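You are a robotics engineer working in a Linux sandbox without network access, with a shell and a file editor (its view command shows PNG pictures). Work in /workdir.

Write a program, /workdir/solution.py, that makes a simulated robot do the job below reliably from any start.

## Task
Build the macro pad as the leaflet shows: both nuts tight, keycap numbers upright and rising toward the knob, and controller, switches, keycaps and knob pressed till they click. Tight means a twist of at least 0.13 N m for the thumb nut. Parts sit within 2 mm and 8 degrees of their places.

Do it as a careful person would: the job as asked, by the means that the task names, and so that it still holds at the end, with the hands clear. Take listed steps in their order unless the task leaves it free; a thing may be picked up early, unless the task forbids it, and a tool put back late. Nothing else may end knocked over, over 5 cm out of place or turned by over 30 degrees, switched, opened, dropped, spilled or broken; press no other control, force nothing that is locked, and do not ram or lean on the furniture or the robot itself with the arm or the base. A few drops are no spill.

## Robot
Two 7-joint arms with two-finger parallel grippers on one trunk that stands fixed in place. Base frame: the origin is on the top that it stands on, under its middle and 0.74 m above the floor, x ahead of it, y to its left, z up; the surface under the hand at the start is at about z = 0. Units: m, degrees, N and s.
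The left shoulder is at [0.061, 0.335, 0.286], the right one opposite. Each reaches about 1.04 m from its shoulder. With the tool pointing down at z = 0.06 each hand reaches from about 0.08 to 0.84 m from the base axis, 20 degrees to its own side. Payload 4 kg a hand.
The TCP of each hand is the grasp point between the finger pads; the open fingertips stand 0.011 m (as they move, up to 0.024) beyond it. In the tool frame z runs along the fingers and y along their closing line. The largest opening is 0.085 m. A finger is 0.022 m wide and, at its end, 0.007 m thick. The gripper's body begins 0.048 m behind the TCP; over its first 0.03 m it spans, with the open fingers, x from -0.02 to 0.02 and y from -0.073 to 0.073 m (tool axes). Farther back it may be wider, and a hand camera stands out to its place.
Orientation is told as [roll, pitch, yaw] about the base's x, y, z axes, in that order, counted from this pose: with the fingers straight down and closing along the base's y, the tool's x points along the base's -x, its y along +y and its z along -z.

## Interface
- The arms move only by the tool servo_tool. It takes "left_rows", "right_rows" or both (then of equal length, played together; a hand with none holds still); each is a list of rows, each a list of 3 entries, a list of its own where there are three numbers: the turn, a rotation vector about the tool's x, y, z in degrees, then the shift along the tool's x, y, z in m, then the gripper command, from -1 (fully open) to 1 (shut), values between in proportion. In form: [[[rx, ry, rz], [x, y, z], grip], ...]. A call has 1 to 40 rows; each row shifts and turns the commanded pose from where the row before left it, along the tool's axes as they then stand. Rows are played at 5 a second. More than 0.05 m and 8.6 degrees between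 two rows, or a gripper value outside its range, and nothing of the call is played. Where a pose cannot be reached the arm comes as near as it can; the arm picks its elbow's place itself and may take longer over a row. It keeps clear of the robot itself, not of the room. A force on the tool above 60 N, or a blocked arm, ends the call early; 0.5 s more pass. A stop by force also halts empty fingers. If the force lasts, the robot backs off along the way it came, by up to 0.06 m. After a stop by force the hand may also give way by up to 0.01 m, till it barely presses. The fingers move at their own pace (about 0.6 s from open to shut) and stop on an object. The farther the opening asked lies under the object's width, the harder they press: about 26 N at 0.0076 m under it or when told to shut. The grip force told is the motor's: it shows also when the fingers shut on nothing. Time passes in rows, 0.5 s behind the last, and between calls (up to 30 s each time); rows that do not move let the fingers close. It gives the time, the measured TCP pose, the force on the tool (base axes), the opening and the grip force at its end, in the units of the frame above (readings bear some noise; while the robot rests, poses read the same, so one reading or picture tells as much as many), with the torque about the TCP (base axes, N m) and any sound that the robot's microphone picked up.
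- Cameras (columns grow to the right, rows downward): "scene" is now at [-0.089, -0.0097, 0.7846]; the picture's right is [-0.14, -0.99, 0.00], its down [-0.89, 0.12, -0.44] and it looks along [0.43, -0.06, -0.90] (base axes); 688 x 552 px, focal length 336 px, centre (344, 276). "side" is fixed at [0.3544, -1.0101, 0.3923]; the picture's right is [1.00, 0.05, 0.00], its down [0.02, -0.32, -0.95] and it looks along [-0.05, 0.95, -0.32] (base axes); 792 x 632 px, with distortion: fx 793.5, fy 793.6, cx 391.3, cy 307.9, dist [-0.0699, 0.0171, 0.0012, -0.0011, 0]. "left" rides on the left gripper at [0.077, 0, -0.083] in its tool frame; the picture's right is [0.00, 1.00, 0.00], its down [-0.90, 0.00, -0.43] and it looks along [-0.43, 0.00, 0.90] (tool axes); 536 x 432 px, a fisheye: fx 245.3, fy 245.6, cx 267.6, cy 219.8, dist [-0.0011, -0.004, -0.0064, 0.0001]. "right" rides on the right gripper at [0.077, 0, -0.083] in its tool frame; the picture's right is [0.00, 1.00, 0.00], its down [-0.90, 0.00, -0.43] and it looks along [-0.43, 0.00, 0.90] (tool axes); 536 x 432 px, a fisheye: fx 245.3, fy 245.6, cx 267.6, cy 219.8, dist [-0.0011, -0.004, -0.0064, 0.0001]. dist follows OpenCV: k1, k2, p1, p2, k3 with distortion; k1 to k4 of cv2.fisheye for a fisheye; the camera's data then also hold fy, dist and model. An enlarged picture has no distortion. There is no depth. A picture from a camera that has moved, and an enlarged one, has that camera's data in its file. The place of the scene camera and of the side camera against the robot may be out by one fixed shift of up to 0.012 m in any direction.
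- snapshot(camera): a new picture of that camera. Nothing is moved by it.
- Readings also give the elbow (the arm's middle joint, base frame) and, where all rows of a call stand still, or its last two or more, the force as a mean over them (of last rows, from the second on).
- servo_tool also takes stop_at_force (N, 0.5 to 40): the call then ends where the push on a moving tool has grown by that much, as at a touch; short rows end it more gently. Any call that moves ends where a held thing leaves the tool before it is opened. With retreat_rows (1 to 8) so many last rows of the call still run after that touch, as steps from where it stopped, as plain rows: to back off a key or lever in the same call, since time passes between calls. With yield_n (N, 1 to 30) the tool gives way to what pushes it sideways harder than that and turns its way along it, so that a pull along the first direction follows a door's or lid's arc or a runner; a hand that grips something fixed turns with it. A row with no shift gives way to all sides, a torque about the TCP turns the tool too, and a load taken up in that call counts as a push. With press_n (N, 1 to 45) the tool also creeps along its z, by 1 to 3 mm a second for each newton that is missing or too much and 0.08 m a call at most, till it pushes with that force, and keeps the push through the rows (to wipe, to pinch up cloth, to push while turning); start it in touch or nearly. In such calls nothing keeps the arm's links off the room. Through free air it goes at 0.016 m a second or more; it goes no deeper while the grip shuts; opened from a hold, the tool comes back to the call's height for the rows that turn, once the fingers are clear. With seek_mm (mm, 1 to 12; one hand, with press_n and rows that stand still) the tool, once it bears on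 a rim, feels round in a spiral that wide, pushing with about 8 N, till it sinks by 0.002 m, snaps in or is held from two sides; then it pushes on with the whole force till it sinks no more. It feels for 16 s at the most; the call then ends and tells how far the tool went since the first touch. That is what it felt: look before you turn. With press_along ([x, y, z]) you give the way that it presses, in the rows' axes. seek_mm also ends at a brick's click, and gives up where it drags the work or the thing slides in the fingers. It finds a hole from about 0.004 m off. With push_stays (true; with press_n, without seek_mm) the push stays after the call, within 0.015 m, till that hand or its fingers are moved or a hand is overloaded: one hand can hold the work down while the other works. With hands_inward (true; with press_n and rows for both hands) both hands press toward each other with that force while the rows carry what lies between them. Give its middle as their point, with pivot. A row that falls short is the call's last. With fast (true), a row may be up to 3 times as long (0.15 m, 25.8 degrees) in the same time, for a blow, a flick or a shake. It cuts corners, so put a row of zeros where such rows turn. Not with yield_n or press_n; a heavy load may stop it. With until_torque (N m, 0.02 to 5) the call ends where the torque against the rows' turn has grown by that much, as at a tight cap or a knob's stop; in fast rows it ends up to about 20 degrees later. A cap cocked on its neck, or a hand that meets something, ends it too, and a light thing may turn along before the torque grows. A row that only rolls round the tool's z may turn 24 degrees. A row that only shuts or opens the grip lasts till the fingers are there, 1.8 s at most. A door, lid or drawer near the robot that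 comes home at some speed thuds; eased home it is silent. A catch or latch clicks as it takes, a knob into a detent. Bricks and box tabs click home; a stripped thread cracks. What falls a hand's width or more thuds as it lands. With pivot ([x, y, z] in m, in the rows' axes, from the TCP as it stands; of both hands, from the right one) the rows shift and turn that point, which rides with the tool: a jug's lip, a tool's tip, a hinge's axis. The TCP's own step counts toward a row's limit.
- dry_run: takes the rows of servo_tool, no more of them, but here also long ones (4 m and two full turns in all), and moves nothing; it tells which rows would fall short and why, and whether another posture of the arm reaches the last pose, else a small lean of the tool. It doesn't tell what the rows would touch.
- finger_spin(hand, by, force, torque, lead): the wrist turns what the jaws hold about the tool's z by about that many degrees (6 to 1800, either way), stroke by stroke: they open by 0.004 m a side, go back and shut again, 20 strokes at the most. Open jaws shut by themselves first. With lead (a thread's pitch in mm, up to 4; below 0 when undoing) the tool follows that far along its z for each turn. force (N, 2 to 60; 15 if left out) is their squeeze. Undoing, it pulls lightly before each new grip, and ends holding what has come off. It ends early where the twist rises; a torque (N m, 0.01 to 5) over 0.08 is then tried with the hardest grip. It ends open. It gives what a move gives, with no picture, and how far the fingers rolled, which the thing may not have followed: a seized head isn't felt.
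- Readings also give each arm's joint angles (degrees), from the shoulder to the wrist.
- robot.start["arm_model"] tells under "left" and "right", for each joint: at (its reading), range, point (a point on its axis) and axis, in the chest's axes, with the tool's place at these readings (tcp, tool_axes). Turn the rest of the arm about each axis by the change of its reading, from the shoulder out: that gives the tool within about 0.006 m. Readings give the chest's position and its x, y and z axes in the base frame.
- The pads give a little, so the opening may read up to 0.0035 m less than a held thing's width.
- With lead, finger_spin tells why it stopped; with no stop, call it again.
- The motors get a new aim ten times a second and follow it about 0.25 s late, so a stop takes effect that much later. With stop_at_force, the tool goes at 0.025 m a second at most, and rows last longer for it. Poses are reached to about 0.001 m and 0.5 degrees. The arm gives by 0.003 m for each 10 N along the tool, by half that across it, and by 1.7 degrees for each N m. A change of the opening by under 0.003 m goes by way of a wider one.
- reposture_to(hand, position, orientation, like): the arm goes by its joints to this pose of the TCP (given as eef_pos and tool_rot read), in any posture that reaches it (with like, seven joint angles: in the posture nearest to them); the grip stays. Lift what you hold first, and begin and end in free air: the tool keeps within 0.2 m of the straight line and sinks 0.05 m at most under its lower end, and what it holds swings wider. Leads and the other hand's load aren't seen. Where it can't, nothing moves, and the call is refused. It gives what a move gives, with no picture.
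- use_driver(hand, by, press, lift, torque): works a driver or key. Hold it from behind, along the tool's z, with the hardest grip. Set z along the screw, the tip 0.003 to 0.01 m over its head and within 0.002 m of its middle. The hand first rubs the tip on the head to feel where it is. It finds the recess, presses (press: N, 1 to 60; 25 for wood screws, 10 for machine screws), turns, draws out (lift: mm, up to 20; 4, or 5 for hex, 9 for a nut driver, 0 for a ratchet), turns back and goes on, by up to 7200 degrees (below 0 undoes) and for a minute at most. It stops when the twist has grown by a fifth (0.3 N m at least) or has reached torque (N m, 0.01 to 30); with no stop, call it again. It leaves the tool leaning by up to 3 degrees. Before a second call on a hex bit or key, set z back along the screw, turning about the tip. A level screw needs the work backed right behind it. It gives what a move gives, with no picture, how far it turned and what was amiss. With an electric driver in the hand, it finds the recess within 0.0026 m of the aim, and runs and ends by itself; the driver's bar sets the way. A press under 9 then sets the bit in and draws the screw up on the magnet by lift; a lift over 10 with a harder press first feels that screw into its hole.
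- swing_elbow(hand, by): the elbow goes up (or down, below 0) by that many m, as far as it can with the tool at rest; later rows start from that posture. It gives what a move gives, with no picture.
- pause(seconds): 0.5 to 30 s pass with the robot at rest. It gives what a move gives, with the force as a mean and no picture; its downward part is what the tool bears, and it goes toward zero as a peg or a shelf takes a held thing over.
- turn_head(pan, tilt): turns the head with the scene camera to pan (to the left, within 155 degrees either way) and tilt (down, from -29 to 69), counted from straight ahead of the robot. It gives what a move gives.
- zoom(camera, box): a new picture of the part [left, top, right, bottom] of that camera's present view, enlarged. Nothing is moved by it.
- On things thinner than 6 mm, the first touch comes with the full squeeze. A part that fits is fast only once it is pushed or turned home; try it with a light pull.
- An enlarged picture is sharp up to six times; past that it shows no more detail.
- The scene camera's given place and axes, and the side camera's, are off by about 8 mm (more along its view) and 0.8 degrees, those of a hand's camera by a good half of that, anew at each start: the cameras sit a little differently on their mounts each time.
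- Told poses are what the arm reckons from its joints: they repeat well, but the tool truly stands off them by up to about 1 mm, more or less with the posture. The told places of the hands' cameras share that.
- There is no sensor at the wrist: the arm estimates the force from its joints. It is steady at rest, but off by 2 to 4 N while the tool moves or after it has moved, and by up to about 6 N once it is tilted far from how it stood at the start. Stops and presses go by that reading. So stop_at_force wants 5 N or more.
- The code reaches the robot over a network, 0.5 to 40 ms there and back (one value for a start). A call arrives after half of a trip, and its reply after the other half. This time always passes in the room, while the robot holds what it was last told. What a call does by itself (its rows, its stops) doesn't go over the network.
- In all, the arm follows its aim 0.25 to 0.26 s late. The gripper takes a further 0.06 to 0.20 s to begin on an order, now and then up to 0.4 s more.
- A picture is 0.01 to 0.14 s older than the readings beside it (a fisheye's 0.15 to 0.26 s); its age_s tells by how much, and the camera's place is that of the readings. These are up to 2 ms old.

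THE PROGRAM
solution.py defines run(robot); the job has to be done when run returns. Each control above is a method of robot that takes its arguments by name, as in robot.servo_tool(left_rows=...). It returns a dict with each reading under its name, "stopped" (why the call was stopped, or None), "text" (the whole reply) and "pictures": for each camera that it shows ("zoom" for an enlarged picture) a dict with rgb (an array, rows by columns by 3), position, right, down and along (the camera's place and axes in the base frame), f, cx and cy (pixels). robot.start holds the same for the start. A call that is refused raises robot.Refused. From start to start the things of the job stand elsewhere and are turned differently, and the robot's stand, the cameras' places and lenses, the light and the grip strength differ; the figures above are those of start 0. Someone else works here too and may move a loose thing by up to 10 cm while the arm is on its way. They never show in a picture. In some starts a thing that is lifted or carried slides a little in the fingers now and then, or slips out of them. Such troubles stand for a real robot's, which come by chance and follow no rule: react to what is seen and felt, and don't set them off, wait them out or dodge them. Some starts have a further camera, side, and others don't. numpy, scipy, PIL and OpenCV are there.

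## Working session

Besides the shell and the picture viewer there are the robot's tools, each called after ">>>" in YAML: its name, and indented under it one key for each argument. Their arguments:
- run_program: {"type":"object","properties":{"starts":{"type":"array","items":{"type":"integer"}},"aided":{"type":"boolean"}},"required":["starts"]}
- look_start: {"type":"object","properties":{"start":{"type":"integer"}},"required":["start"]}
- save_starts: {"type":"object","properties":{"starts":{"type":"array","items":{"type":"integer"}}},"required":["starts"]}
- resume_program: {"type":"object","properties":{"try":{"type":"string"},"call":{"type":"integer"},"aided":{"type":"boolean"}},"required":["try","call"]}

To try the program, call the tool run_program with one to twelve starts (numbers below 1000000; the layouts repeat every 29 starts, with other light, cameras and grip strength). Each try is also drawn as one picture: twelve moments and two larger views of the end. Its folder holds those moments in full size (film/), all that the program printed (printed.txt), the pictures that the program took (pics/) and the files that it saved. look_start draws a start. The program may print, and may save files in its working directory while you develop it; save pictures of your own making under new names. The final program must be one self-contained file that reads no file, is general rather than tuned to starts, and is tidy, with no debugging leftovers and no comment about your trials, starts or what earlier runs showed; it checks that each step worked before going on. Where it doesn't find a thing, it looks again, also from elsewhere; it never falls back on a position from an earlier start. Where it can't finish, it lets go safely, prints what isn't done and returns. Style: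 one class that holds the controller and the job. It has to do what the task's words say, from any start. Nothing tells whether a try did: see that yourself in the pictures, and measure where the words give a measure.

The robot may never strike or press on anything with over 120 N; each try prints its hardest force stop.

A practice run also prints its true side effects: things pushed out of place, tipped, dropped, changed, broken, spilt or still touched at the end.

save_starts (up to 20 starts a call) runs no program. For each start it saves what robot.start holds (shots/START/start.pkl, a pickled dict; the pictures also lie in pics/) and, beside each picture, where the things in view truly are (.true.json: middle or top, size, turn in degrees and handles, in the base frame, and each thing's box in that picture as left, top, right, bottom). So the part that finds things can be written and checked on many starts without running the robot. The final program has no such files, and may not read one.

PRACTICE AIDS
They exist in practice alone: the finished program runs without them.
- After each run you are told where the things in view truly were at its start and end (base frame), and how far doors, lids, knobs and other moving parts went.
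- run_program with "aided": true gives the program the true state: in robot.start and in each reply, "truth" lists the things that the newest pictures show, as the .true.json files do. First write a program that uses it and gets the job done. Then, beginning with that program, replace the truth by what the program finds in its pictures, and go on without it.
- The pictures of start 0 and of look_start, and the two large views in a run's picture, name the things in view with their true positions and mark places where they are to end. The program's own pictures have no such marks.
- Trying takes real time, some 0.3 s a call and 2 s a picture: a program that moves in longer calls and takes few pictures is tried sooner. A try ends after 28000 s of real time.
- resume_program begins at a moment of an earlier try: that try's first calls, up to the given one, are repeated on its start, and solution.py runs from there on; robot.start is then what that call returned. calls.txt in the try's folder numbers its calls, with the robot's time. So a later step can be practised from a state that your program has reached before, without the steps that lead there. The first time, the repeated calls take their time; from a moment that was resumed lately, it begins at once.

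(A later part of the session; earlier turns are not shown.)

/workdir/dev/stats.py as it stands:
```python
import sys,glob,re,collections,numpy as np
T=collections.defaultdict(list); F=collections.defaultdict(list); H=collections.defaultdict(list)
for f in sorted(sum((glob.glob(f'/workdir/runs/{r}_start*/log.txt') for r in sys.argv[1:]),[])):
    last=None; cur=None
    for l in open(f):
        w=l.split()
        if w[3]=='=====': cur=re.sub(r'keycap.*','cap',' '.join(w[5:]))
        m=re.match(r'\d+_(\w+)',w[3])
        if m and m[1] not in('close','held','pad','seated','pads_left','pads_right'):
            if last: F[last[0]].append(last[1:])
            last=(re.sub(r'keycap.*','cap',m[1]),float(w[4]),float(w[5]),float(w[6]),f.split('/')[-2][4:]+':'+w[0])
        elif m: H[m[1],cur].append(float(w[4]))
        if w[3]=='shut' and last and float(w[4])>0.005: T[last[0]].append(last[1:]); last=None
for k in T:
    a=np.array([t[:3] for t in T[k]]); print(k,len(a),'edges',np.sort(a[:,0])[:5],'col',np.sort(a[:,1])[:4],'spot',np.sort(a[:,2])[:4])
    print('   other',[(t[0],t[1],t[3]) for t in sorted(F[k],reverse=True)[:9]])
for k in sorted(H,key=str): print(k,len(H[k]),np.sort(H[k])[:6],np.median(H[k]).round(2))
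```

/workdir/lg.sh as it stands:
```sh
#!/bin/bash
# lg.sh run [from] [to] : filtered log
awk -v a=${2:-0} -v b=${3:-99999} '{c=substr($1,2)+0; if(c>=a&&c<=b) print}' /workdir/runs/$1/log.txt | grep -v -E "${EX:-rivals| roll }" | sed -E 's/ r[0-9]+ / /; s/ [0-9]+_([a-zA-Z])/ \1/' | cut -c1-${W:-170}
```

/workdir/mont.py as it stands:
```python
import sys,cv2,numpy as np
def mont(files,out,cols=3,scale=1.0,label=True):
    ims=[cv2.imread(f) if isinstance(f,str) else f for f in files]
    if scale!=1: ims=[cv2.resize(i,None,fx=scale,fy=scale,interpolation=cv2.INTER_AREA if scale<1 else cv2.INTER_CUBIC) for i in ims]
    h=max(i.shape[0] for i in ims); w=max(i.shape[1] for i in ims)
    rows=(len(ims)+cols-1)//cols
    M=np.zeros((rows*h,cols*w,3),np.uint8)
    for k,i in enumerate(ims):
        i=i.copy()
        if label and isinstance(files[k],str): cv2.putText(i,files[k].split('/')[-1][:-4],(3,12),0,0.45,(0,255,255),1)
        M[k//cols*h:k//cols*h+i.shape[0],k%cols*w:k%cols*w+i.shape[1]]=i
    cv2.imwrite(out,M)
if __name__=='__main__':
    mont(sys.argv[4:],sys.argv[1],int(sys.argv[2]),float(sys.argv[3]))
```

>>> run_program:
  starts: [8,9,10,15,17,18,58,61,69,70,71,72]

```text
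start 8: the program ran to its end; ended at 1591 s after 1145 calls; force stops 0; side effects: none; picture: runs/039_start8/film.png
truly, at the start (base frame, m): macro pad base middle [0.22, 0.137, 0.017], turned 7.0 degrees; circuit board middle [0.399, 0.169, 0.023], turned -90.0 degrees; switch plate middle [0.4, -0.106, 0.014], turned -79.0 degrees; thumb nut middle [0.399, -0.324, 0.006], turned 90.0 degrees; thumb nut middle [0.144, -0.326, 0.006], turned 99.0 degrees; blue controller middle [0.459, 0.329, 0.006], turned -44.0 degrees; key switch middle [0.489, 0.237, 0.008], turned 102.0 degrees; key switch middle [0.352, 0.368, 0.008], turned -170.0 degrees; key switch middle [0.215, 0.221, 0.008], turned 81.0 degrees; key switch middle [0.335, -0.014, 0.008], turned 120.0 degrees; key switch middle [0.283, 0.311, 0.02], turned -49.0 degrees; key switch middle [0.262, 0.368, 0.008], turned 102.0 degrees; red keycap middle [0.258, -0.176, 0.006], turned -53.0 degrees; orange keycap middle [0.372, -0.401, 0.006], turned 24.0 degrees; yellow keycap middle [0.36, -0.326, 0.006], turned -96.0 degrees; green keycap middle [0.189, -0.031, 0.006], turned 5.0 degrees
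truly, at the end (base frame, m): macro pad base middle [0.221, 0.136, 0.017], turned 5.0 degrees; circuit board middle [0.221, 0.136, 0.029], turned 5.0 degrees; switch plate middle [0.221, 0.137, 0.022], turned 5.0 degrees; thumb nut middle [0.145, 0.135, 0.03], turned 116.0 degrees; thumb nut middle [0.296, 0.147, 0.03], turned 113.0 degrees; blue controller middle [0.11, 0.128, 0.026], turned 4.0 degrees; key switch middle [0.211, 0.139, 0.026], turned 4.0 degrees; key switch middle [0.174, 0.127, 0.026], turned -85.0 degrees; key switch middle [0.249, 0.142, 0.026], turned 4.0 degrees; key switch middle [0.193, 0.132, 0.026], turned 5.0 degrees; key switch middle [0.269, 0.138, 0.026], turned -86.0 degrees; key switch middle [0.23, 0.143, 0.026], turned 4.0 degrees; red keycap middle [0.174, 0.127, 0.037], turned 5.0 degrees; orange keycap middle [0.193, 0.132, 0.037], turned 5.0 degrees; yellow keycap middle [0.211, 0.139, 0.037], turned 4.0 degrees; green keycap middle [0.23, 0.143, 0.037], turned 4.0 degrees
The macro pad is built.

start 9: the program ran to its end; ended at 2296 s after 1468 calls; force stops 0; side effects: none; picture: runs/039_start9/film.png
truly, at the start (base frame, m): macro pad base middle [0.292, 0.124, 0.017], turned -94.0 degrees; circuit board middle [0.372, 0.279, 0.023], turned -90.0 degrees; switch plate middle [0.408, 0.013, 0.014], turned -102.0 degrees; thumb nut middle [0.192, 0.146, 0.006], turned -162.0 degrees; thumb nut middle [0.154, -0.26, 0.006], turned -2.0 degrees; blue controller middle [0.464, 0.247, 0.006], turned -2.0 degrees; key switch middle [0.469, 0.12, 0.008], turned -14.0 degrees; key switch middle [0.284, 0.566, 0.008], turned -77.0 degrees; key switch middle [0.221, 0.215, 0.008], turned 71.0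 degrees; key switch middle [0.118, 0.21, 0.008], turned -23.0 degrees; key switch middle [0.191, 0.043, 0.008], turned -120.0 degrees; red keycap middle [0.245, -0.068, 0.006], turned -81.0 degrees; orange keycap middle [0.247, -0.299, 0.006], turned -151.0 degrees; yellow keycap middle [0.281, -0.191, 0.006], turned -102.0 degrees; green keycap middle [0.308, -0.245, 0.006], turned -175.0 degrees; blue keycap middle [0.351, -0.105, 0.006], turned -75.0 degrees
truly, at the end (base frame, m): macro pad base middle [0.29, 0.122, 0.017], turned -95.0 degrees; circuit board middle [0.289, 0.122, 0.029], turned -95.0 degrees; switch plate middle [0.29, 0.122, 0.022], turned -95.0 degrees; thumb nut middle [0.289, 0.046, 0.03], turned 119.0 degrees; thumb nut middle [0.301, 0.198, 0.03], turned 52.0 degrees; blue controller middle [0.299, 0.234, 0.026], turned -95.0 degrees; key switch middle [0.294, 0.131, 0.026], turned -95.0 degrees; key switch middle [0.288, 0.17, 0.026], turned -5.0 degrees; key switch middle [0.295, 0.112, 0.026], turned -94.0 degrees; key switch middle [0.29, 0.151, 0.026], turned -5.0 degrees; key switch middle [0.29, 0.093, 0.026], turned -95.0 degrees; red keycap middle [0.288, 0.17, 0.037], turned -93.0 degrees; orange keycap middle [0.29, 0.151, 0.037], turned -94.0 degrees; yellow keycap middle [0.294, 0.131, 0.037], turned -92.0 degrees; green keycap middle [0.295, 0.112, 0.037], turned -95.0 degrees; blue keycap middle [0.29, 0.093, 0.037], turned -95.0 degrees
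The macro pad is built.

start 10: the program ran to its end; ended at 1798 s after 1269 calls; force stops 0; side effects: none; picture: runs/039_start10/film.png
truly, at the start (base frame, m): macro pad base middle [0.178, -0.138, 0.017], turned -27.0 degrees; circuit board middle [0.403, -0.035, 0.023], turned -90.0 degrees; switch plate middle [0.411, -0.327, 0.014], turned -93.0 degrees; thumb nut middle [0.234, -0.347, 0.006], turned 94.0 degrees; thumb nut middle [0.268, -0.396, 0.006], turned -168.0 degrees; blue controller middle [0.533, 0.149, 0.006], turned -151.0 degrees; key switch middle [0.46, -0.091, 0.008], turned -175.0 degrees; key switch middle [0.15, 0.038, 0.008], turned -132.0 degrees; key switch middle [0.211, 0.143, 0.008], turned 169.0 degrees; key switch middle [0.127, -0.01, 0.008], turned -180.0 degrees; key switch middle [0.492, 0.054, 0.008], turned -75.0 degrees; key switch middle [0.272, -0.277, 0.008], turned -42.0 degrees; red keycap middle [0.207, -0.476, 0.006], turned -117.0 degrees; orange keycap middle [0.421, -0.207, 0.006], turned -159.0 degrees; yellow keycap middle [0.253, -0.507, 0.006], turned -114.0 degrees; green keycap middle [0.416, -0.46, 0.006], turned 4.0 degrees
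truly, at the end (base frame, m): macro pad base middle [0.182, -0.133, 0.017], turned -26.0 degrees; circuit board middle [0.182, -0.133, 0.029], turned -26.0 degrees; switch plate middle [0.182, -0.133, 0.022], turned -26.0 degrees; thumb nut middle [0.116, -0.095, 0.03], turned -18.0 degrees; thumb nut middle [0.253, -0.162, 0.03], turned 159.0 degrees; blue controller middle [0.082, -0.083, 0.026], turned -26.0 degrees; key switch middle [0.136, -0.117, 0.026], turned 62.0 degrees; key switch middle [0.193, -0.132, 0.026], turned 154.0 degrees; key switch middle [0.224, -0.156, 0.026], turned 64.0 degrees; key switch middle [0.155, -0.122, 0.026], turned 153.0 degrees; key switch middle [0.175, -0.126, 0.026], turned -26.0 degrees; key switch middle [0.209, -0.143, 0.026], turned -26.0 degrees; red keycap middle [0.136, -0.117, 0.037], turned -27.0 degrees; orange keycap middle [0.155, -0.122, 0.037], turned -26.0 degrees; yellow keycap middle [0.175, -0.126, 0.037], turned -26.0 degrees; green keycap middle [0.193, -0.132, 0.037], turned -27.0 degrees
The macro pad is built.

start 15: the program ran to its end; ended at 1489 s after 1231 calls; force stops 0; side effects: none; picture: runs/039_start15/film.png
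truly, at the start (base frame, m): macro pad base middle [0.204, 0.033, 0.017], turned 9.0 degrees; circuit board middle [0.428, 0.261, 0.023], turned -81.0 degrees; switch plate middle [0.403, -0.043, 0.014], turned -95.0 degrees; thumb nut middle [0.459, 0.121, 0.006], turned -169.0 degrees; thumb nut middle [0.209, -0.058, 0.006], turned 14.0 degrees; blue controller middle [0.276, 0.195, 0.006], turned -3.0 degrees; key switch middle [0.292, 0.138, 0.008], turned 159.0 degrees; key switch middle [0.364, 0.113, 0.008], turned -88.0 degrees; key switch middle [0.188, 0.136, 0.008], turned 152.0 degrees; key switch middle [0.326, 0.511, 0.008], turned -168.0 degrees; key switch middle [0.421, 0.519, 0.008], turned 20.0 degrees; key switch middle [0.325, 0.221, 0.008], turned 124.0 degrees; red keycap middle [0.196, -0.16, 0.006], turned -116.0 degrees; orange keycap middle [0.147, -0.24, 0.006], turned 39.0 degrees; yellow keycap middle [0.261, -0.185, 0.006], turned -69.0 degrees; green keycap middle [0.516, -0.111, 0.006], turned -79.0 degrees
truly, at the end (base frame, m): macro pad base middle [0.202, 0.033, 0.017], turned 9.0 degrees; circuit board middle [0.203, 0.033, 0.029], turned 9.0 degrees; switch plate middle [0.203, 0.033, 0.022], turned 9.0 degrees; thumb nut middle [0.276, 0.051, 0.03], turned 103.0 degrees; thumb nut middle [0.126, 0.026, 0.031], turned 69.0 degrees; blue controller middle [0.092, 0.015, 0.026], turned 10.0 degrees; key switch middle [0.193, 0.034, 0.026], turned -171.0 degrees; key switch middle [0.25, 0.039, 0.026], turned 10.0 degrees; key switch middle [0.23, 0.041, 0.026], turned -171.0 degrees; key switch middle [0.175, 0.026, 0.026], turned 9.0 degrees; key switch middle [0.157, 0.019, 0.026], turned 9.0 degrees; key switch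 middle [0.211, 0.04, 0.026], turned 10.0 degrees; red keycap middle [0.157, 0.019, 0.037], turned 9.0 degrees; orange keycap middle [0.175, 0.026, 0.037], turned 9.0 degrees; yellow keycap middle [0.193, 0.034, 0.037], turned 9.0 degrees; green keycap middle [0.211, 0.04, 0.037], turned 10.0 degrees
The macro pad is built.

start 17: the program ran to its end; ended at 1871 s after 1308 calls; force stops 0; side effects: none; picture: runs/039_start17/film.png
truly, at the start (base frame, m): macro pad base middle [0.253, 0.078, 0.017], turned -93.0 degrees; circuit board middle [0.353, 0.215, 0.023], turned -90.0 degrees; switch plate middle [0.358, -0.08, 0.014], turned -78.0 degrees; thumb nut middle [0.334, -0.256, 0.006], turned -46.0 degrees; thumb nut middle [0.408, -0.247, 0.006], turned -46.0 degrees; blue controller middle [0.185, 0.435, 0.006], turned 63.0 degrees; key switch middle [0.077, 0.264, 0.008], turned -102.0 degrees; key switch middle [0.188, 0.222, 0.008], turned -133.0 degrees; key switch middle [0.424, 0.187, 0.008], turned 59.0 degrees; key switch middle [0.133, 0.104, 0.008], turned 28.0 degrees; key switch middle [0.167, 0.338, 0.008], turned 61.0 degrees; key switch middle [0.482, 0.281, 0.008], turned 104.0 degrees; red keycap middle [0.23, -0.109, 0.006], turned -88.0 degrees; orange keycap middle [0.202, -0.241, 0.006], turned -153.0 degrees; yellow keycap middle [0.331, -0.198, 0.006], turned -109.0 degrees; green keycap middle [0.175, -0.058, 0.006], turned 75.0 degrees
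truly, at the end (base frame, m): macro pad base middle [0.248, 0.079, 0.017], turned -93.0 degrees; circuit board middle [0.248, 0.079, 0.029], turned -93.0 degrees; switch plate middle [0.248, 0.08, 0.022], turned -93.0 degrees; thumb nut middle [0.257, 0.155, 0.03], turned -20.0 degrees; thumb nut middle [0.249, 0.003, 0.03], turned -114.0 degrees; blue controller middle [0.255, 0.191, 0.026], turned -93.0 degrees; key switch middle [0.248, 0.108, 0.026], turned -93.0 degrees; key switch middle [0.252, 0.089, 0.026], turned -93.0 degrees; key switch middle [0.25, 0.051, 0.026], turned -94.0 degrees; key switch middle [0.254, 0.07, 0.026], turned -94.0 degrees; key switch middle [0.244, 0.032, 0.026], turned -94.0 degrees; key switch middle [0.245, 0.128, 0.026], turned 87.0 degrees; red keycap middle [0.245, 0.128, 0.037], turned -94.0 degrees; orange keycap middle [0.248, 0.108, 0.037], turned -92.0 degrees; yellow keycap middle [0.252, 0.089, 0.037], turned -93.0 degrees; green keycap middle [0.254, 0.07, 0.037], turned -93.0 degrees
The macro pad is built.

start 18: the program ran to its end; ended at 1772 s after 1356 calls; force stops 0; side effects: none; picture: runs/039_start18/film.png
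truly, at the start (base frame, m): macro pad base middle [0.146, 0.086, 0.017], turned 70.0 degrees; circuit board middle [0.384, 0.177, 0.023], turned -95.0 degrees; switch plate middle [0.327, -0.067, 0.014], turned -69.0 degrees; thumb nut middle [0.419, -0.23, 0.006], turned 89.0 degrees; thumb nut middle [0.629, -0.235, 0.006], turned -179.0 degrees; blue controller middle [0.344, 0.447, 0.006], turned 101.0 degrees; key switch middle [0.35, 0.328, 0.008], turned 53.0 degrees; key switch middle [0.134, 0.262, 0.008], turned -57.0 degrees; key switch middle [0.455, 0.172, 0.008], turned -110.0 degrees; key switch middle [0.481, 0.299, 0.008], turned -74.0 degrees; key switch middle [0.406, 0.409, 0.008], turned 64.0 degrees; key switch middle [0.214, 0.388, 0.008], turned 103.0 degrees; red keycap middle [0.434, -0.112, 0.006], turned -55.0 degrees; orange keycap middle [0.224, -0.102, 0.006], turned -59.0 degrees; yellow keycap middle [0.217, -0.318, 0.006], turned -59.0 degrees; green keycap middle [0.208, -0.225, 0.006], turned -172.0 degrees
truly, at the end (base frame, m): macro pad base middle [0.148, 0.085, 0.017], turned 67.0 degrees; circuit board middle [0.148, 0.085, 0.029], turned 67.0 degrees; switch plate middle [0.148, 0.086, 0.022], turned 67.0 degrees; thumb nut middle [0.113, 0.017, 0.03], turned 15.0 degrees; thumb nut middle [0.173, 0.157, 0.03], turned 137.0 degrees; blue controller middle [0.103, -0.018, 0.026], turned 67.0 degrees; key switch middle [0.169, 0.129, 0.026], turned 67.0 degrees; key switch middle [0.146, 0.097, 0.026], turned 67.0 degrees; key switch middle [0.135, 0.04, 0.026], turned -113.0 degrees; key switch middle [0.141, 0.078, 0.026], turned 67.0 degrees; key switch middle [0.156, 0.113, 0.026], turned 67.0 degrees; key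 switch middle [0.139, 0.059, 0.026], turned 67.0 degrees; red keycap middle [0.135, 0.04, 0.037], turned 67.0 degrees; orange keycap middle [0.139, 0.059, 0.037], turned 67.0 degrees; yellow keycap middle [0.141, 0.078, 0.037], turned 66.0 degrees; green keycap middle [0.146, 0.097, 0.037], turned 65.0 degrees
The macro pad is built.

start 58: the program ran to its end; ended at 1542 s after 1098 calls; force stops 0; side effects: none; picture: runs/039_start58/film.png
truly, at the start (base frame, m): macro pad base middle [0.133, -0.042, 0.017], turned -107.0 degrees; circuit board middle [0.299, -0.033, 0.018], turned 73.0 degrees; switch plate middle [0.359, -0.217, 0.014], turned -86.0 degrees; thumb nut middle [0.386, -0.333, 0.006], turned 161.0 degrees; thumb nut middle [0.488, -0.302, 0.006], turned -116.0 degrees; blue controller middle [0.43, 0.23, 0.006], turned 130.0 degrees; key switch middle [0.247, 0.158, 0.008], turned 179.0 degrees; key switch middle [0.056, 0.197, 0.008], turned -34.0 degrees; key switch middle [0.548, 0.287, 0.008], turned 10.0 degrees; key switch middle [0.229, 0.236, 0.02], turned 126.0 degrees; key switch middle [0.179, 0.16, 0.008], turned -19.0 degrees; key switch middle [0.219, 0.118, 0.008], turned 138.0 degrees; red keycap middle [0.287, -0.187, 0.006], turned -81.0 degrees; orange keycap middle [0.211, -0.36, 0.006], turned -110.0 degrees; yellow keycap middle [0.227, -0.217, 0.006], turned -123.0 degrees; green keycap middle [0.355, -0.106, 0.006], turned 79.0 degrees
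truly, at the end (base frame, m): macro pad base middle [0.133, -0.041, 0.017], turned -109.0 degrees; circuit board middle [0.133, -0.042, 0.029], turned -109.0 degrees; switch plate middle [0.133, -0.042, 0.022], turned -109.0 degrees; thumb nut middle [0.163, 0.029, 0.03], turned -152.0 degrees; thumb nut middle [0.113, -0.114, 0.03], turned -135.0 degrees; blue controller middle [0.171, 0.064, 0.026], turned -109.0 degrees; key switch middle [0.143, 0.005, 0.026], turned 71.0 degrees; key switch middle [0.126, -0.07, 0.026], turned 70.0 degrees; key switch middle [0.115, -0.086, 0.026], turned -108.0 degrees; key switch middle [0.141, -0.014, 0.026], turned 71.0 degrees; key switch middle [0.139, -0.034, 0.026], turned 71.0 degrees; red keycap middle [0.143, 0.005, 0.037], turned -110.0 degrees; orange keycap middle [0.141, -0.014, 0.037], turned -109.0 degrees; yellow keycap middle [0.139, -0.034, 0.037], turned -110.0 degrees; green keycap middle [0.135, -0.053, 0.037], turned -109.0 degrees; blue keycap middle [0.126, -0.07, 0.037], turned -109.0 degrees
The macro pad is built.

start 61: the program ran to its end; ended at 1629 s after 1208 calls; force stops 0; side effects: none; picture: runs/039_start61/film.png
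truly, at the start (base frame, m): macro pad base middle [0.247, -0.039, 0.017], turned -87.0 degrees; circuit board middle [0.358, 0.11, 0.023], turned -75.0 degrees; switch plate middle [0.375, -0.168, 0.014], turned -94.0 degrees; thumb nut middle [0.206, -0.484, 0.006], turned 141.0 degrees; thumb nut middle [0.163, -0.345, 0.006], turned -38.0 degrees; blue controller middle [0.082, 0.076, 0.006], turned -63.0 degrees; key switch middle [0.178, -0.06, 0.008], turned 117.0 degrees; key switch middle [0.124, 0.258, 0.008], turned -22.0 degrees; key switch middle [0.216, 0.303, 0.008], turned 102.0 degrees; key switch middle [0.437, 0.255, 0.008], turned 80.0 degrees; key switch middle [0.498, 0.288, 0.008], turned -175.0 degrees; key switch middle [0.069, 0.157, 0.008], turned -90.0 degrees; red keycap middle [0.342, -0.291, 0.006], turned -92.0 degrees; orange keycap middle [0.153, -0.301, 0.006], turned 31.0 degrees; yellow keycap middle [0.232, -0.37, 0.006], turned -112.0 degrees; green keycap middle [0.315, -0.085, 0.006], turned 169.0 degrees
truly, at the end (base frame, m): macro pad base middle [0.244, -0.038, 0.017], turned -80.0 degrees; circuit board middle [0.244, -0.038, 0.029], turned -80.0 degrees; switch plate middle [0.244, -0.038, 0.022], turned -80.0 degrees; thumb nut middle [0.262, -0.112, 0.03], turned 75.0 degrees; thumb nut middle [0.236, 0.037, 0.03], turned -66.0 degrees; blue controller middle [0.225, 0.072, 0.026], turned -80.0 degrees; key switch middle [0.251, -0.046, 0.026], turned -81.0 degrees; key switch middle [0.252, -0.066, 0.026], turned -81.0 degrees; key switch middle [0.237, -0.01, 0.026], turned 101.0 degrees; key switch middle [0.25, -0.085, 0.026], turned 100.0 degrees; key switch middle [0.23, 0.008, 0.026], turned -171.0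 degrees; key switch middle [0.245, -0.028, 0.026], turned 100.0 degrees; red keycap middle [0.23, 0.008, 0.037], turned -79.0 degrees; orange keycap middle [0.237, -0.01, 0.037], turned -79.0 degrees; yellow keycap middle [0.245, -0.028, 0.037], turned -80.0 degrees; green keycap middle [0.251, -0.046, 0.037], turned -80.0 degrees
The macro pad is built.

start 69: the program ran to its end; ended at 1743 s after 1223 calls; force stops 0; side effects: none; picture: runs/039_start69/film.png
truly, at the start (base frame, m): macro pad base middle [0.29, -0.007, 0.017], turned -89.0 degrees; circuit board middle [0.418, 0.175, 0.023], turned -93.0 degrees; switch plate middle [0.422, -0.163, 0.014], turned -91.0 degrees; thumb nut middle [0.148, -0.049, 0.006], turned 69.0 degrees; thumb nut middle [0.356, -0.322, 0.006], turned 21.0 degrees; blue controller middle [0.194, 0.406, 0.006], turned -128.0 degrees; key switch middle [0.37, 0.017, 0.008], turned -81.0 degrees; key switch middle [0.579, 0.34, 0.008], turned -56.0 degrees; key switch middle [0.222, 0.027, 0.008], turned 74.0 degrees; key switch middle [0.361, 0.391, 0.008], turned -175.0 degrees; key switch middle [0.064, 0.064, 0.008], turned 3.0 degrees; key switch middle [0.122, 0.226, 0.008], turned -170.0 degrees; red keycap middle [0.208, -0.216, 0.006], turned -53.0 degrees; orange keycap middle [0.263, -0.325, 0.006], turned 135.0 degrees; yellow keycap middle [0.222, -0.29, 0.006], turned -66.0 degrees; green keycap middle [0.535, -0.371, 0.006], turned 49.0 degrees
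truly, at the end (base frame, m): macro pad base middle [0.295, -0.008, 0.017], turned -90.0 degrees; circuit board middle [0.294, -0.008, 0.029], turned -90.0 degrees; switch plate middle [0.294, -0.008, 0.022], turned -90.0 degrees; thumb nut middle [0.3, 0.068, 0.03], turned -30.0 degrees; thumb nut middle [0.299, -0.084, 0.03], turned 47.0 degrees; blue controller middle [0.295, 0.104, 0.026], turned -90.0 degrees; key switch middle [0.292, -0.055, 0.026], turned -91.0 degrees; key switch middle [0.297, 0.002, 0.026], turned -90.0 degrees; key switch middle [0.297, -0.036, 0.026], turned 90.0 degrees; key switch middle [0.288, 0.04, 0.026], turned 90.0 degrees; key switch middle [0.3, -0.017, 0.026], turned -89.0 degrees; key switch middle [0.292, 0.021, 0.026], turned 90.0 degrees; red keycap middle [0.288, 0.04, 0.037], turned -91.0 degrees; orange keycap middle [0.292, 0.021, 0.037], turned -89.0 degrees; yellow keycap middle [0.297, 0.002, 0.037], turned -90.0 degrees; green keycap middle [0.3, -0.017, 0.037], turned -90.0 degrees
The macro pad is built.

start 70: the program ran to its end; ended at 818 s after 368 calls; force stops 0; side effects: none; picture: runs/039_start70/film.png
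truly, at the start (base frame, m): macro pad base middle [0.185, 0.079, 0.017], turned -90.0 degrees; circuit board middle [0.464, 0.441, 0.011], turned -2.0 degrees; switch plate middle [0.356, 0.056, 0.014], turned -81.0 degrees; thumb nut middle [0.302, -0.203, 0.006], turned 178.0 degrees; thumb nut middle [0.23, -0.242, 0.006], turned 69.0 degrees; blue controller middle [0.266, 0.586, 0.006], turned 11.0 degrees; key switch middle [0.139, 0.272, 0.008], turned 153.0 degrees; key switch middle [0.258, 0.242, 0.008], turned -55.0 degrees; key switch middle [0.312, 0.226, 0.008], turned 160.0 degrees; key switch middle [0.062, 0.223, 0.008], turned 89.0 degrees; key switch middle [0.185, 0.301, 0.008], turned 75.0 degrees; key switch middle [0.255, 0.165, 0.008], turned 143.0 degrees; red keycap middle [0.282, 0.022, 0.006], turned -50.0 degrees; orange keycap middle [0.273, 0.155, 0.006], turned 62.0 degrees; yellow keycap middle [0.319, -0.095, 0.006], turned -106.0 degrees; green keycap middle [0.098, 0.179, 0.006], turned 163.0 degrees
truly, at the end (base frame, m): macro pad base middle [0.185, 0.079, 0.017], turned -90.0 degrees; circuit board middle [0.185, 0.079, 0.029], turned -90.0 degrees; switch plate middle [0.222, 0.078, 0.013], turned -90.0 degrees; thumb nut middle [0.302, -0.203, 0.006], turned 178.0 degrees; thumb nut middle [0.23, -0.242, 0.006], turned 69.0 degrees; blue controller middle [0.266, 0.586, 0.006], turned 11.0 degrees; key switch middle [0.139, 0.272, 0.008], turned 153.0 degrees; key switch middle [0.258, 0.242, 0.008], turned -55.0 degrees; key switch middle [0.312, 0.226, 0.008], turned 160.0 degrees; key switch middle [0.062, 0.223, 0.008], turned 89.0 degrees; key switch middle [0.185, 0.301, 0.008], turned 75.0 degrees; key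 switch middle [0.263, 0.185, 0.007], turned -179.0 degrees; red keycap middle [0.282, 0.022, 0.006], turned -50.0 degrees; orange keycap middle [0.273, 0.155, 0.006], turned 62.0 degrees; yellow keycap middle [0.319, -0.095, 0.006], turned -106.0 degrees; green keycap middle [0.098, 0.179, 0.006], turned 163.0 degrees
Cannot go on: the plate is nowhere to be seen.
Not fitted: plate, nut, nut, controller, switch, switch, switch, switch, switch, switch, keycap F1, keycap F2, keycap F3, keycap F4, keycap F5, keycap F6, knob.

start 71: the program ran to its end; ended at 1634 s after 1156 calls; force stops 0; side effects: none; picture: runs/039_start71/film.png
truly, at the start (base frame, m): macro pad base middle [0.246, 0.064, 0.017], turned 88.0 degrees; circuit board middle [0.421, 0.305, 0.021], turned 93.0 degrees; switch plate middle [0.388, 0.01, 0.014], turned -92.0 degrees; thumb nut middle [0.48, -0.173, 0.006], turned -11.0 degrees; thumb nut middle [0.329, -0.305, 0.006], turned -60.0 degrees; blue controller middle [0.355, 0.535, 0.006], turned -78.0 degrees; key switch middle [0.183, 0.177, 0.008], turned 119.0 degrees; key switch middle [0.484, 0.342, 0.008], turned 95.0 degrees; key switch middle [0.197, 0.274, 0.008], turned 48.0 degrees; key switch middle [0.323, 0.176, 0.008], turned -117.0 degrees; key switch middle [0.186, 0.394, 0.008], turned 56.0 degrees; key switch middle [0.518, 0.419, 0.008], turned 89.0 degrees; red keycap middle [0.425, -0.15, 0.006], turned -106.0 degrees; orange keycap middle [0.162, 0.028, 0.006], turned 54.0 degrees; yellow keycap middle [0.266, -0.216, 0.006], turned -90.0 degrees; green keycap middle [0.288, -0.308, 0.006], turned 47.0 degrees
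truly, at the end (base frame, m): macro pad base middle [0.245, 0.064, 0.017], turned 87.0 degrees; circuit board middle [0.245, 0.064, 0.029], turned 86.0 degrees; switch plate middle [0.245, 0.064, 0.022], turned 86.0 degrees; thumb nut middle [0.245, 0.14, 0.03], turned -26.0 degrees; thumb nut middle [0.235, -0.011, 0.03], turned -69.0 degrees; blue controller middle [0.238, -0.048, 0.026], turned 86.0 degrees; key switch middle [0.246, 0.036, 0.026], turned -94.0 degrees; key switch middle [0.24, 0.074, 0.026], turned 86.0 degrees; key switch middle [0.242, 0.055, 0.026], turned 87.0 degrees; key switch middle [0.248, 0.016, 0.026], turned -94.0 degrees; key switch middle [0.25, 0.112, 0.026], turned 86.0 degrees; key switch middle [0.244, 0.093, 0.026], turned -94.0 degrees; red keycap middle [0.248, 0.016, 0.037], turned 86.0 degrees; orange keycap middle [0.246, 0.036, 0.037], turned 86.0 degrees; yellow keycap middle [0.242, 0.055, 0.037], turned 88.0 degrees; green keycap middle [0.24, 0.074, 0.037], turned 86.0 degrees
The macro pad is built.

start 72: the program ran to its end; ended at 1591 s after 1135 calls; force stops 0; side effects: none; picture: runs/039_start72/film.png
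truly, at the start (base frame, m): macro pad base middle [0.264, 0.093, 0.017], turned -94.0 degrees; circuit board middle [0.353, 0.215, 0.023], turned -90.0 degrees; switch plate middle [0.38, -0.087, 0.014], turned -103.0 degrees; thumb nut middle [0.366, -0.288, 0.006], turned 59.0 degrees; thumb nut middle [0.02, -0.149, 0.006], turned -129.0 degrees; blue controller middle [0.384, 0.464, 0.006], turned -172.0 degrees; key switch middle [0.197, 0.07, 0.008], turned -158.0 degrees; key switch middle [0.456, 0.332, 0.008], turned 46.0 degrees; key switch middle [0.244, 0.347, 0.017], turned 116.0 degrees; key switch middle [0.386, 0.027, 0.008], turned 131.0 degrees; key switch middle [0.181, 0.384, 0.008], turned 153.0 degrees; key switch middle [0.287, -0.082, 0.008], turned 70.0 degrees; red keycap middle [0.185, -0.232, 0.006], turned -96.0 degrees; orange keycap middle [0.159, -0.297, 0.006], turned -53.0 degrees; yellow keycap middle [0.187, -0.151, 0.006], turned -64.0 degrees; green keycap middle [0.229, -0.108, 0.006], turned 124.0 degrees
truly, at the end (base frame, m): macro pad base middle [0.275, 0.092, 0.017], turned -101.0 degrees; circuit board middle [0.276, 0.092, 0.029], turned -101.0 degrees; switch plate middle [0.275, 0.092, 0.022], turned -101.0 degrees; thumb nut middle [0.295, 0.166, 0.03], turned 97.0 degrees; thumb nut middle [0.266, 0.017, 0.03], turned -127.0 degrees; blue controller middle [0.297, 0.202, 0.026], turned -101.0 degrees; key switch middle [0.279, 0.121, 0.026], turned -102.0 degrees; key switch middle [0.264, 0.046, 0.026], turned -101.0 degrees; key switch middle [0.273, 0.064, 0.026], turned 79.0 degrees; key switch middle [0.279, 0.14, 0.026], turned 79.0 degrees; key switch middle [0.28, 0.082, 0.026], turned 79.0 degrees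; key switch middle [0.28, 0.101, 0.026], turned -101.0 degrees; red keycap middle [0.279, 0.14, 0.037], turned -101.0 degrees; orange keycap middle [0.279, 0.121, 0.037], turned -101.0 degrees; yellow keycap middle [0.28, 0.101, 0.037], turned -101.0 degrees; green keycap middle [0.28, 0.082, 0.037], turned -103.0 degrees
The macro pad is built.
```

```bash
cd /workdir; ./lg.sh 039_start70 60 260; python3 dev/stats.py 039
```

```text
c63 t114 held 0.876 [-1.28 -0.74 -0.11] [-0.23 0.09 -0.00] 0.044
c68 t117 held 0.835 [0.17 0.63 -0.15] [0.13 -0.12 0.00] 0.044
c68 t117 pad 0.872 [0.81 -0.23 0.09] [185.0 79.0 0.1] yaw -90.5 tilt 0.0
c73 t120 held 0.861 [0.17 -0.44 -0.00] [-0.09 0.14 -0.02] 0.044
c75 t124 set in None [0.55 -0.02 -0.21] (-0.600 -3.400 1.500)
c78 t125 held 0.846 [-0.26 0.13 0.09] [0.18 -0.01 0.01] 0.044
c78 t125 off [0.71 0.11 -0.40] 0.198 0.156
c84 t129 pad 0.891 [0.00 0.06 -0.63] [185.0 79.1 -0.6] yaw -90.5 tilt 0.1
c84 t129 seated 0.837 [0.5 0.4 0.3] yaw 0.2 tilt 0.1
c84 t129 off [0.49 0.35 0.35] 0.105 0.168
c84 t129 ===== 1 plate
c87 t134 plate 0.981 0.613 0.687 [355.9 55.9 11.5] yaw -81.5 tilt 0.5
c87 t134 grasp right seat (98 0) 0 0.343 0.543 0.680 0.053 [53 38 -0 96 0 46 46]
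c91 t141 close 0.982 [355.6 55.2 11.5] yaw -81.6 tilt 0.0
c93 t143 down None [0.21 -0.24 0.01] (1.900 -2.300 2.000)
c94 t145 shut 0.044 32.100 (1.100 -2.300 2.700)
c99 t148 held 0.904 [0.10 -0.42 -0.01] [-0.12 0.02 -0.00] 0.044
c99 t148 seating 0.055 0.000 0.037 [73 33 -0 108 -0 40 17] 179.856
c100 t150 STOP reposture_to stopped (right hand): the held thing left the tool; the commanded pose is now the measured one (([0.40 0.33 0.66] [6 -5.30 5.20 50.40 0.70 104
c108 t156 pad 0.727 [-0.17 -0.26 0.28] [184.8 78.8 -0.3] yaw -90.5 tilt 0.0
c108 t156 seated 0.462 [0.4 -0.8 -2.8] yaw -0.1 tilt 3.5
c111 t160 plate 0.652 0.629 0.676 [220.6 78.0 11.1] yaw 89.6 tilt 30.0
c117 t172 plate 0.389 0.487 0.213 [575.0 -80.2 27.9] yaw 162.5 tilt 14.6
c135 t203 plate 0.645 0.653 0.690 [220.2 77.7 11.2] yaw 89.7 tilt 30.3
c141 t221 plate 0.379 0.528 0.014 [583.4 -62.9 33.3] yaw 173.7 tilt 9.6
c141 t221 plate 0.380 0.575 0.050 [629.4 -69.7 14.8] yaw -5.5 tilt 8.5
c154 t256 no path [76 31 -4 73 2 76 101] [96 50 -19 51 14 81 100]
c154 t256 via [72 31 -29 88 16 72 108]
c158 t262 plate 0.158 0.600 0.178 [81.6 431.9 26.9] yaw -121.3 tilt 16.6
c158 t262 plate 0.219 0.602 0.010 [94.7 322.4 38.8] yaw 33.6 tilt 3.3
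c158 t262 via [70 28 -43 83 40 69 128]
c158 t262 refused [81 41 -44 72 47 69 110] [70 28 -43 83 40 69 128]
c158 t262 refused [81 41 -44 72 47 69 110] [75 35 -43 78 43 69 119]
c158 t262 via [50 20 -20 95 11 106 81]
c166 t290 plate 0.257 0.074 0.222 [547.8 342.8 26.4] yaw 1.9 tilt 23.2
c166 t290 via [17 12 1 94 0 74 -57]
c174 t316 plate 0.230 0.205 0.026 [40.1 303.5 23.2] yaw 4.3 tilt 7.9
c207 t398 plate 0.321 0.367 0.285 [525.2 -543.7 23.5] yaw 178.1 tilt 25.3
c237 t450 plate 0.629 0.644 0.723 [221.4 77.5 11.4] yaw 89.7 tilt 28.3
c237 t450 plate 0.358 0.296 0.195 [163.2 77.3 17.0] yaw -41.4 tilt 22.1
c243 t467 plate 0.465 0.293 0.130 [492.9 62.3 19.3] yaw 93.7 tilt 21.8
c259 t509 plate 0.492 0.387 0.143 [483.0 213.4 17.7] yaw 93.1 tilt 12.1Traceback (most recent call last):
  File "/workdir/dev/stats.py", line 11, in <module>
    last=(re.sub(r'keycap.*','cap',m[1]),float(w[4]),float(w[5]),float(w[6]),f.split('/')[-2][4:]+':'+w[0])
                                                                 ~~~~~^^^^^^
ValueError: could not convert string to float: '[186.9'
```

View /workdir/runs/039_start70/film.png

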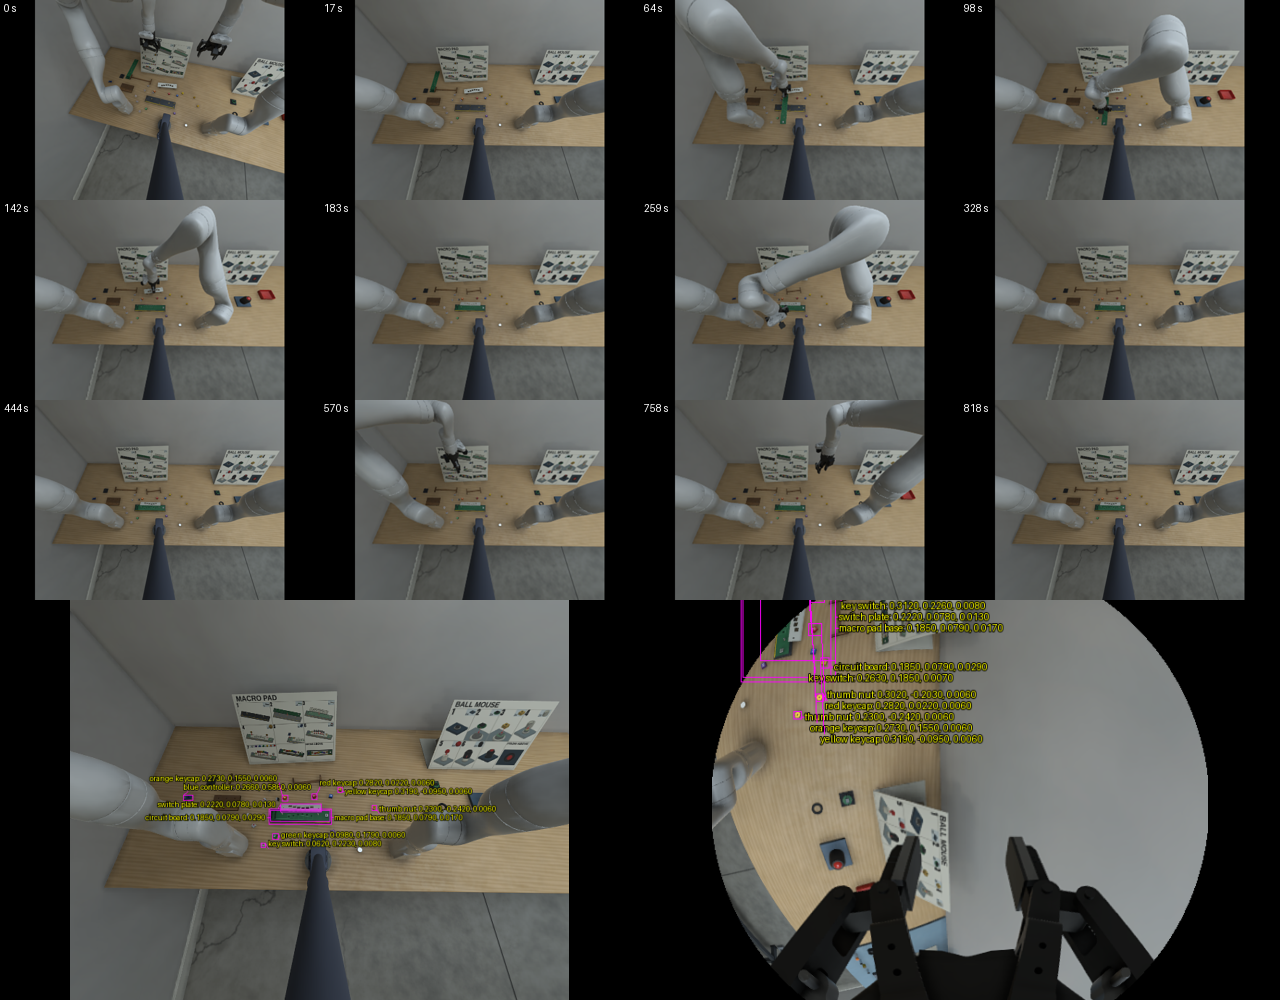

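```bash
cd /workdir; python3 mont.py /tmp/m.png 3 1 runs/039_start70/dbg/111_plate.jpg runs/039_start70/dbg/135_plate.jpg runs/039_start70/dbg/243_plate.jpg; cat dev/stats.py; grep -h -E " [0-9]+_(plate|board) " runs/0{29,37,38,39}_start*/log.txt | awk '{print $4,$5,$6,$7,$(NF)}' | sed 's/^[0-9]*_//' | awk '$2>0.5 && $2<0.8' | sort -k1,1 -k2,2n
```

```text
import sys,glob,re,collections,numpy as np
T=collections.defaultdict(list); F=collections.defaultdict(list); H=collections.defaultdict(list)
for f in sorted(sum((glob.glob(f'/workdir/runs/{r}_start*/log.txt') for r in sys.argv[1:]),[])):
    last=None; cur=None
    for l in open(f):
        w=l.split()
        if w[3]=='=====': cur=re.sub(r'keycap.*','cap',' '.join(w[5:]))
        m=re.match(r'\d+_(\w+)',w[3])
        if m and m[1] not in('close','held','pad','seated','pads_left','pads_right'):
            if last: F[last[0]].append(last[1:])
            last=(re.sub(r'keycap.*','cap',m[1]),float(w[4]),float(w[5]),float(w[6]),f.split('/')[-2][4:]+':'+w[0])
        elif m: H[m[1],cur].append(float(w[4]))
        if w[3]=='shut' and last and float(w[4])>0.005: T[last[0]].append(last[1:]); last=None
for k in T:
    a=np.array([t[:3] for t in T[k]]); print(k,len(a),'edges',np.sort(a[:,0])[:5],'col',np.sort(a[:,1])[:4],'spot',np.sort(a[:,2])[:4])
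    print('   other',[(t[0],t[1],t[3]) for t in sorted(F[k],reverse=True)[:9]])
for k in sorted(H,key=str): print(k,len(H[k]),np.sort(H[k])[:6],np.median(H[k]).round(2))
board 0.529 0.623 0.609 11.8
board 0.665 0.609 0.587 13.9
board 0.739 0.645 0.661 9.1
board 0.751 0.566 0.615 1.9
board 0.752 0.732 0.704 18.3
board 0.761 0.716 0.701 19.5
board 0.772 0.731 0.734 12.4
board 0.775 0.423 0.442 0.9
board 0.778 0.495 0.556 3.0
board 0.779 0.491 0.549 3.0
board 0.784 0.396 0.372 0.5
board 0.787 0.297 0.305 8.2
board 0.792 0.526 0.499 0.1
board 0.793 0.517 0.489 0.3
board 0.796 0.560 0.600 0.9
board 0.796 0.658 0.685 2.8
board 0.796 0.689 0.680 2.9
board 0.797 0.476 0.509 1.9
board 0.798 0.674 0.694 8.9
board 0.798 0.742 0.780 10.0
board 0.799 0.663 0.698 0.9
plate 0.607 0.433 0.138 44.3
plate 0.615 0.631 0.290 59.3
plate 0.629 0.644 0.723 28.3
plate 0.645 0.653 0.690 30.3
plate 0.652 0.629 0.676 30.0
```

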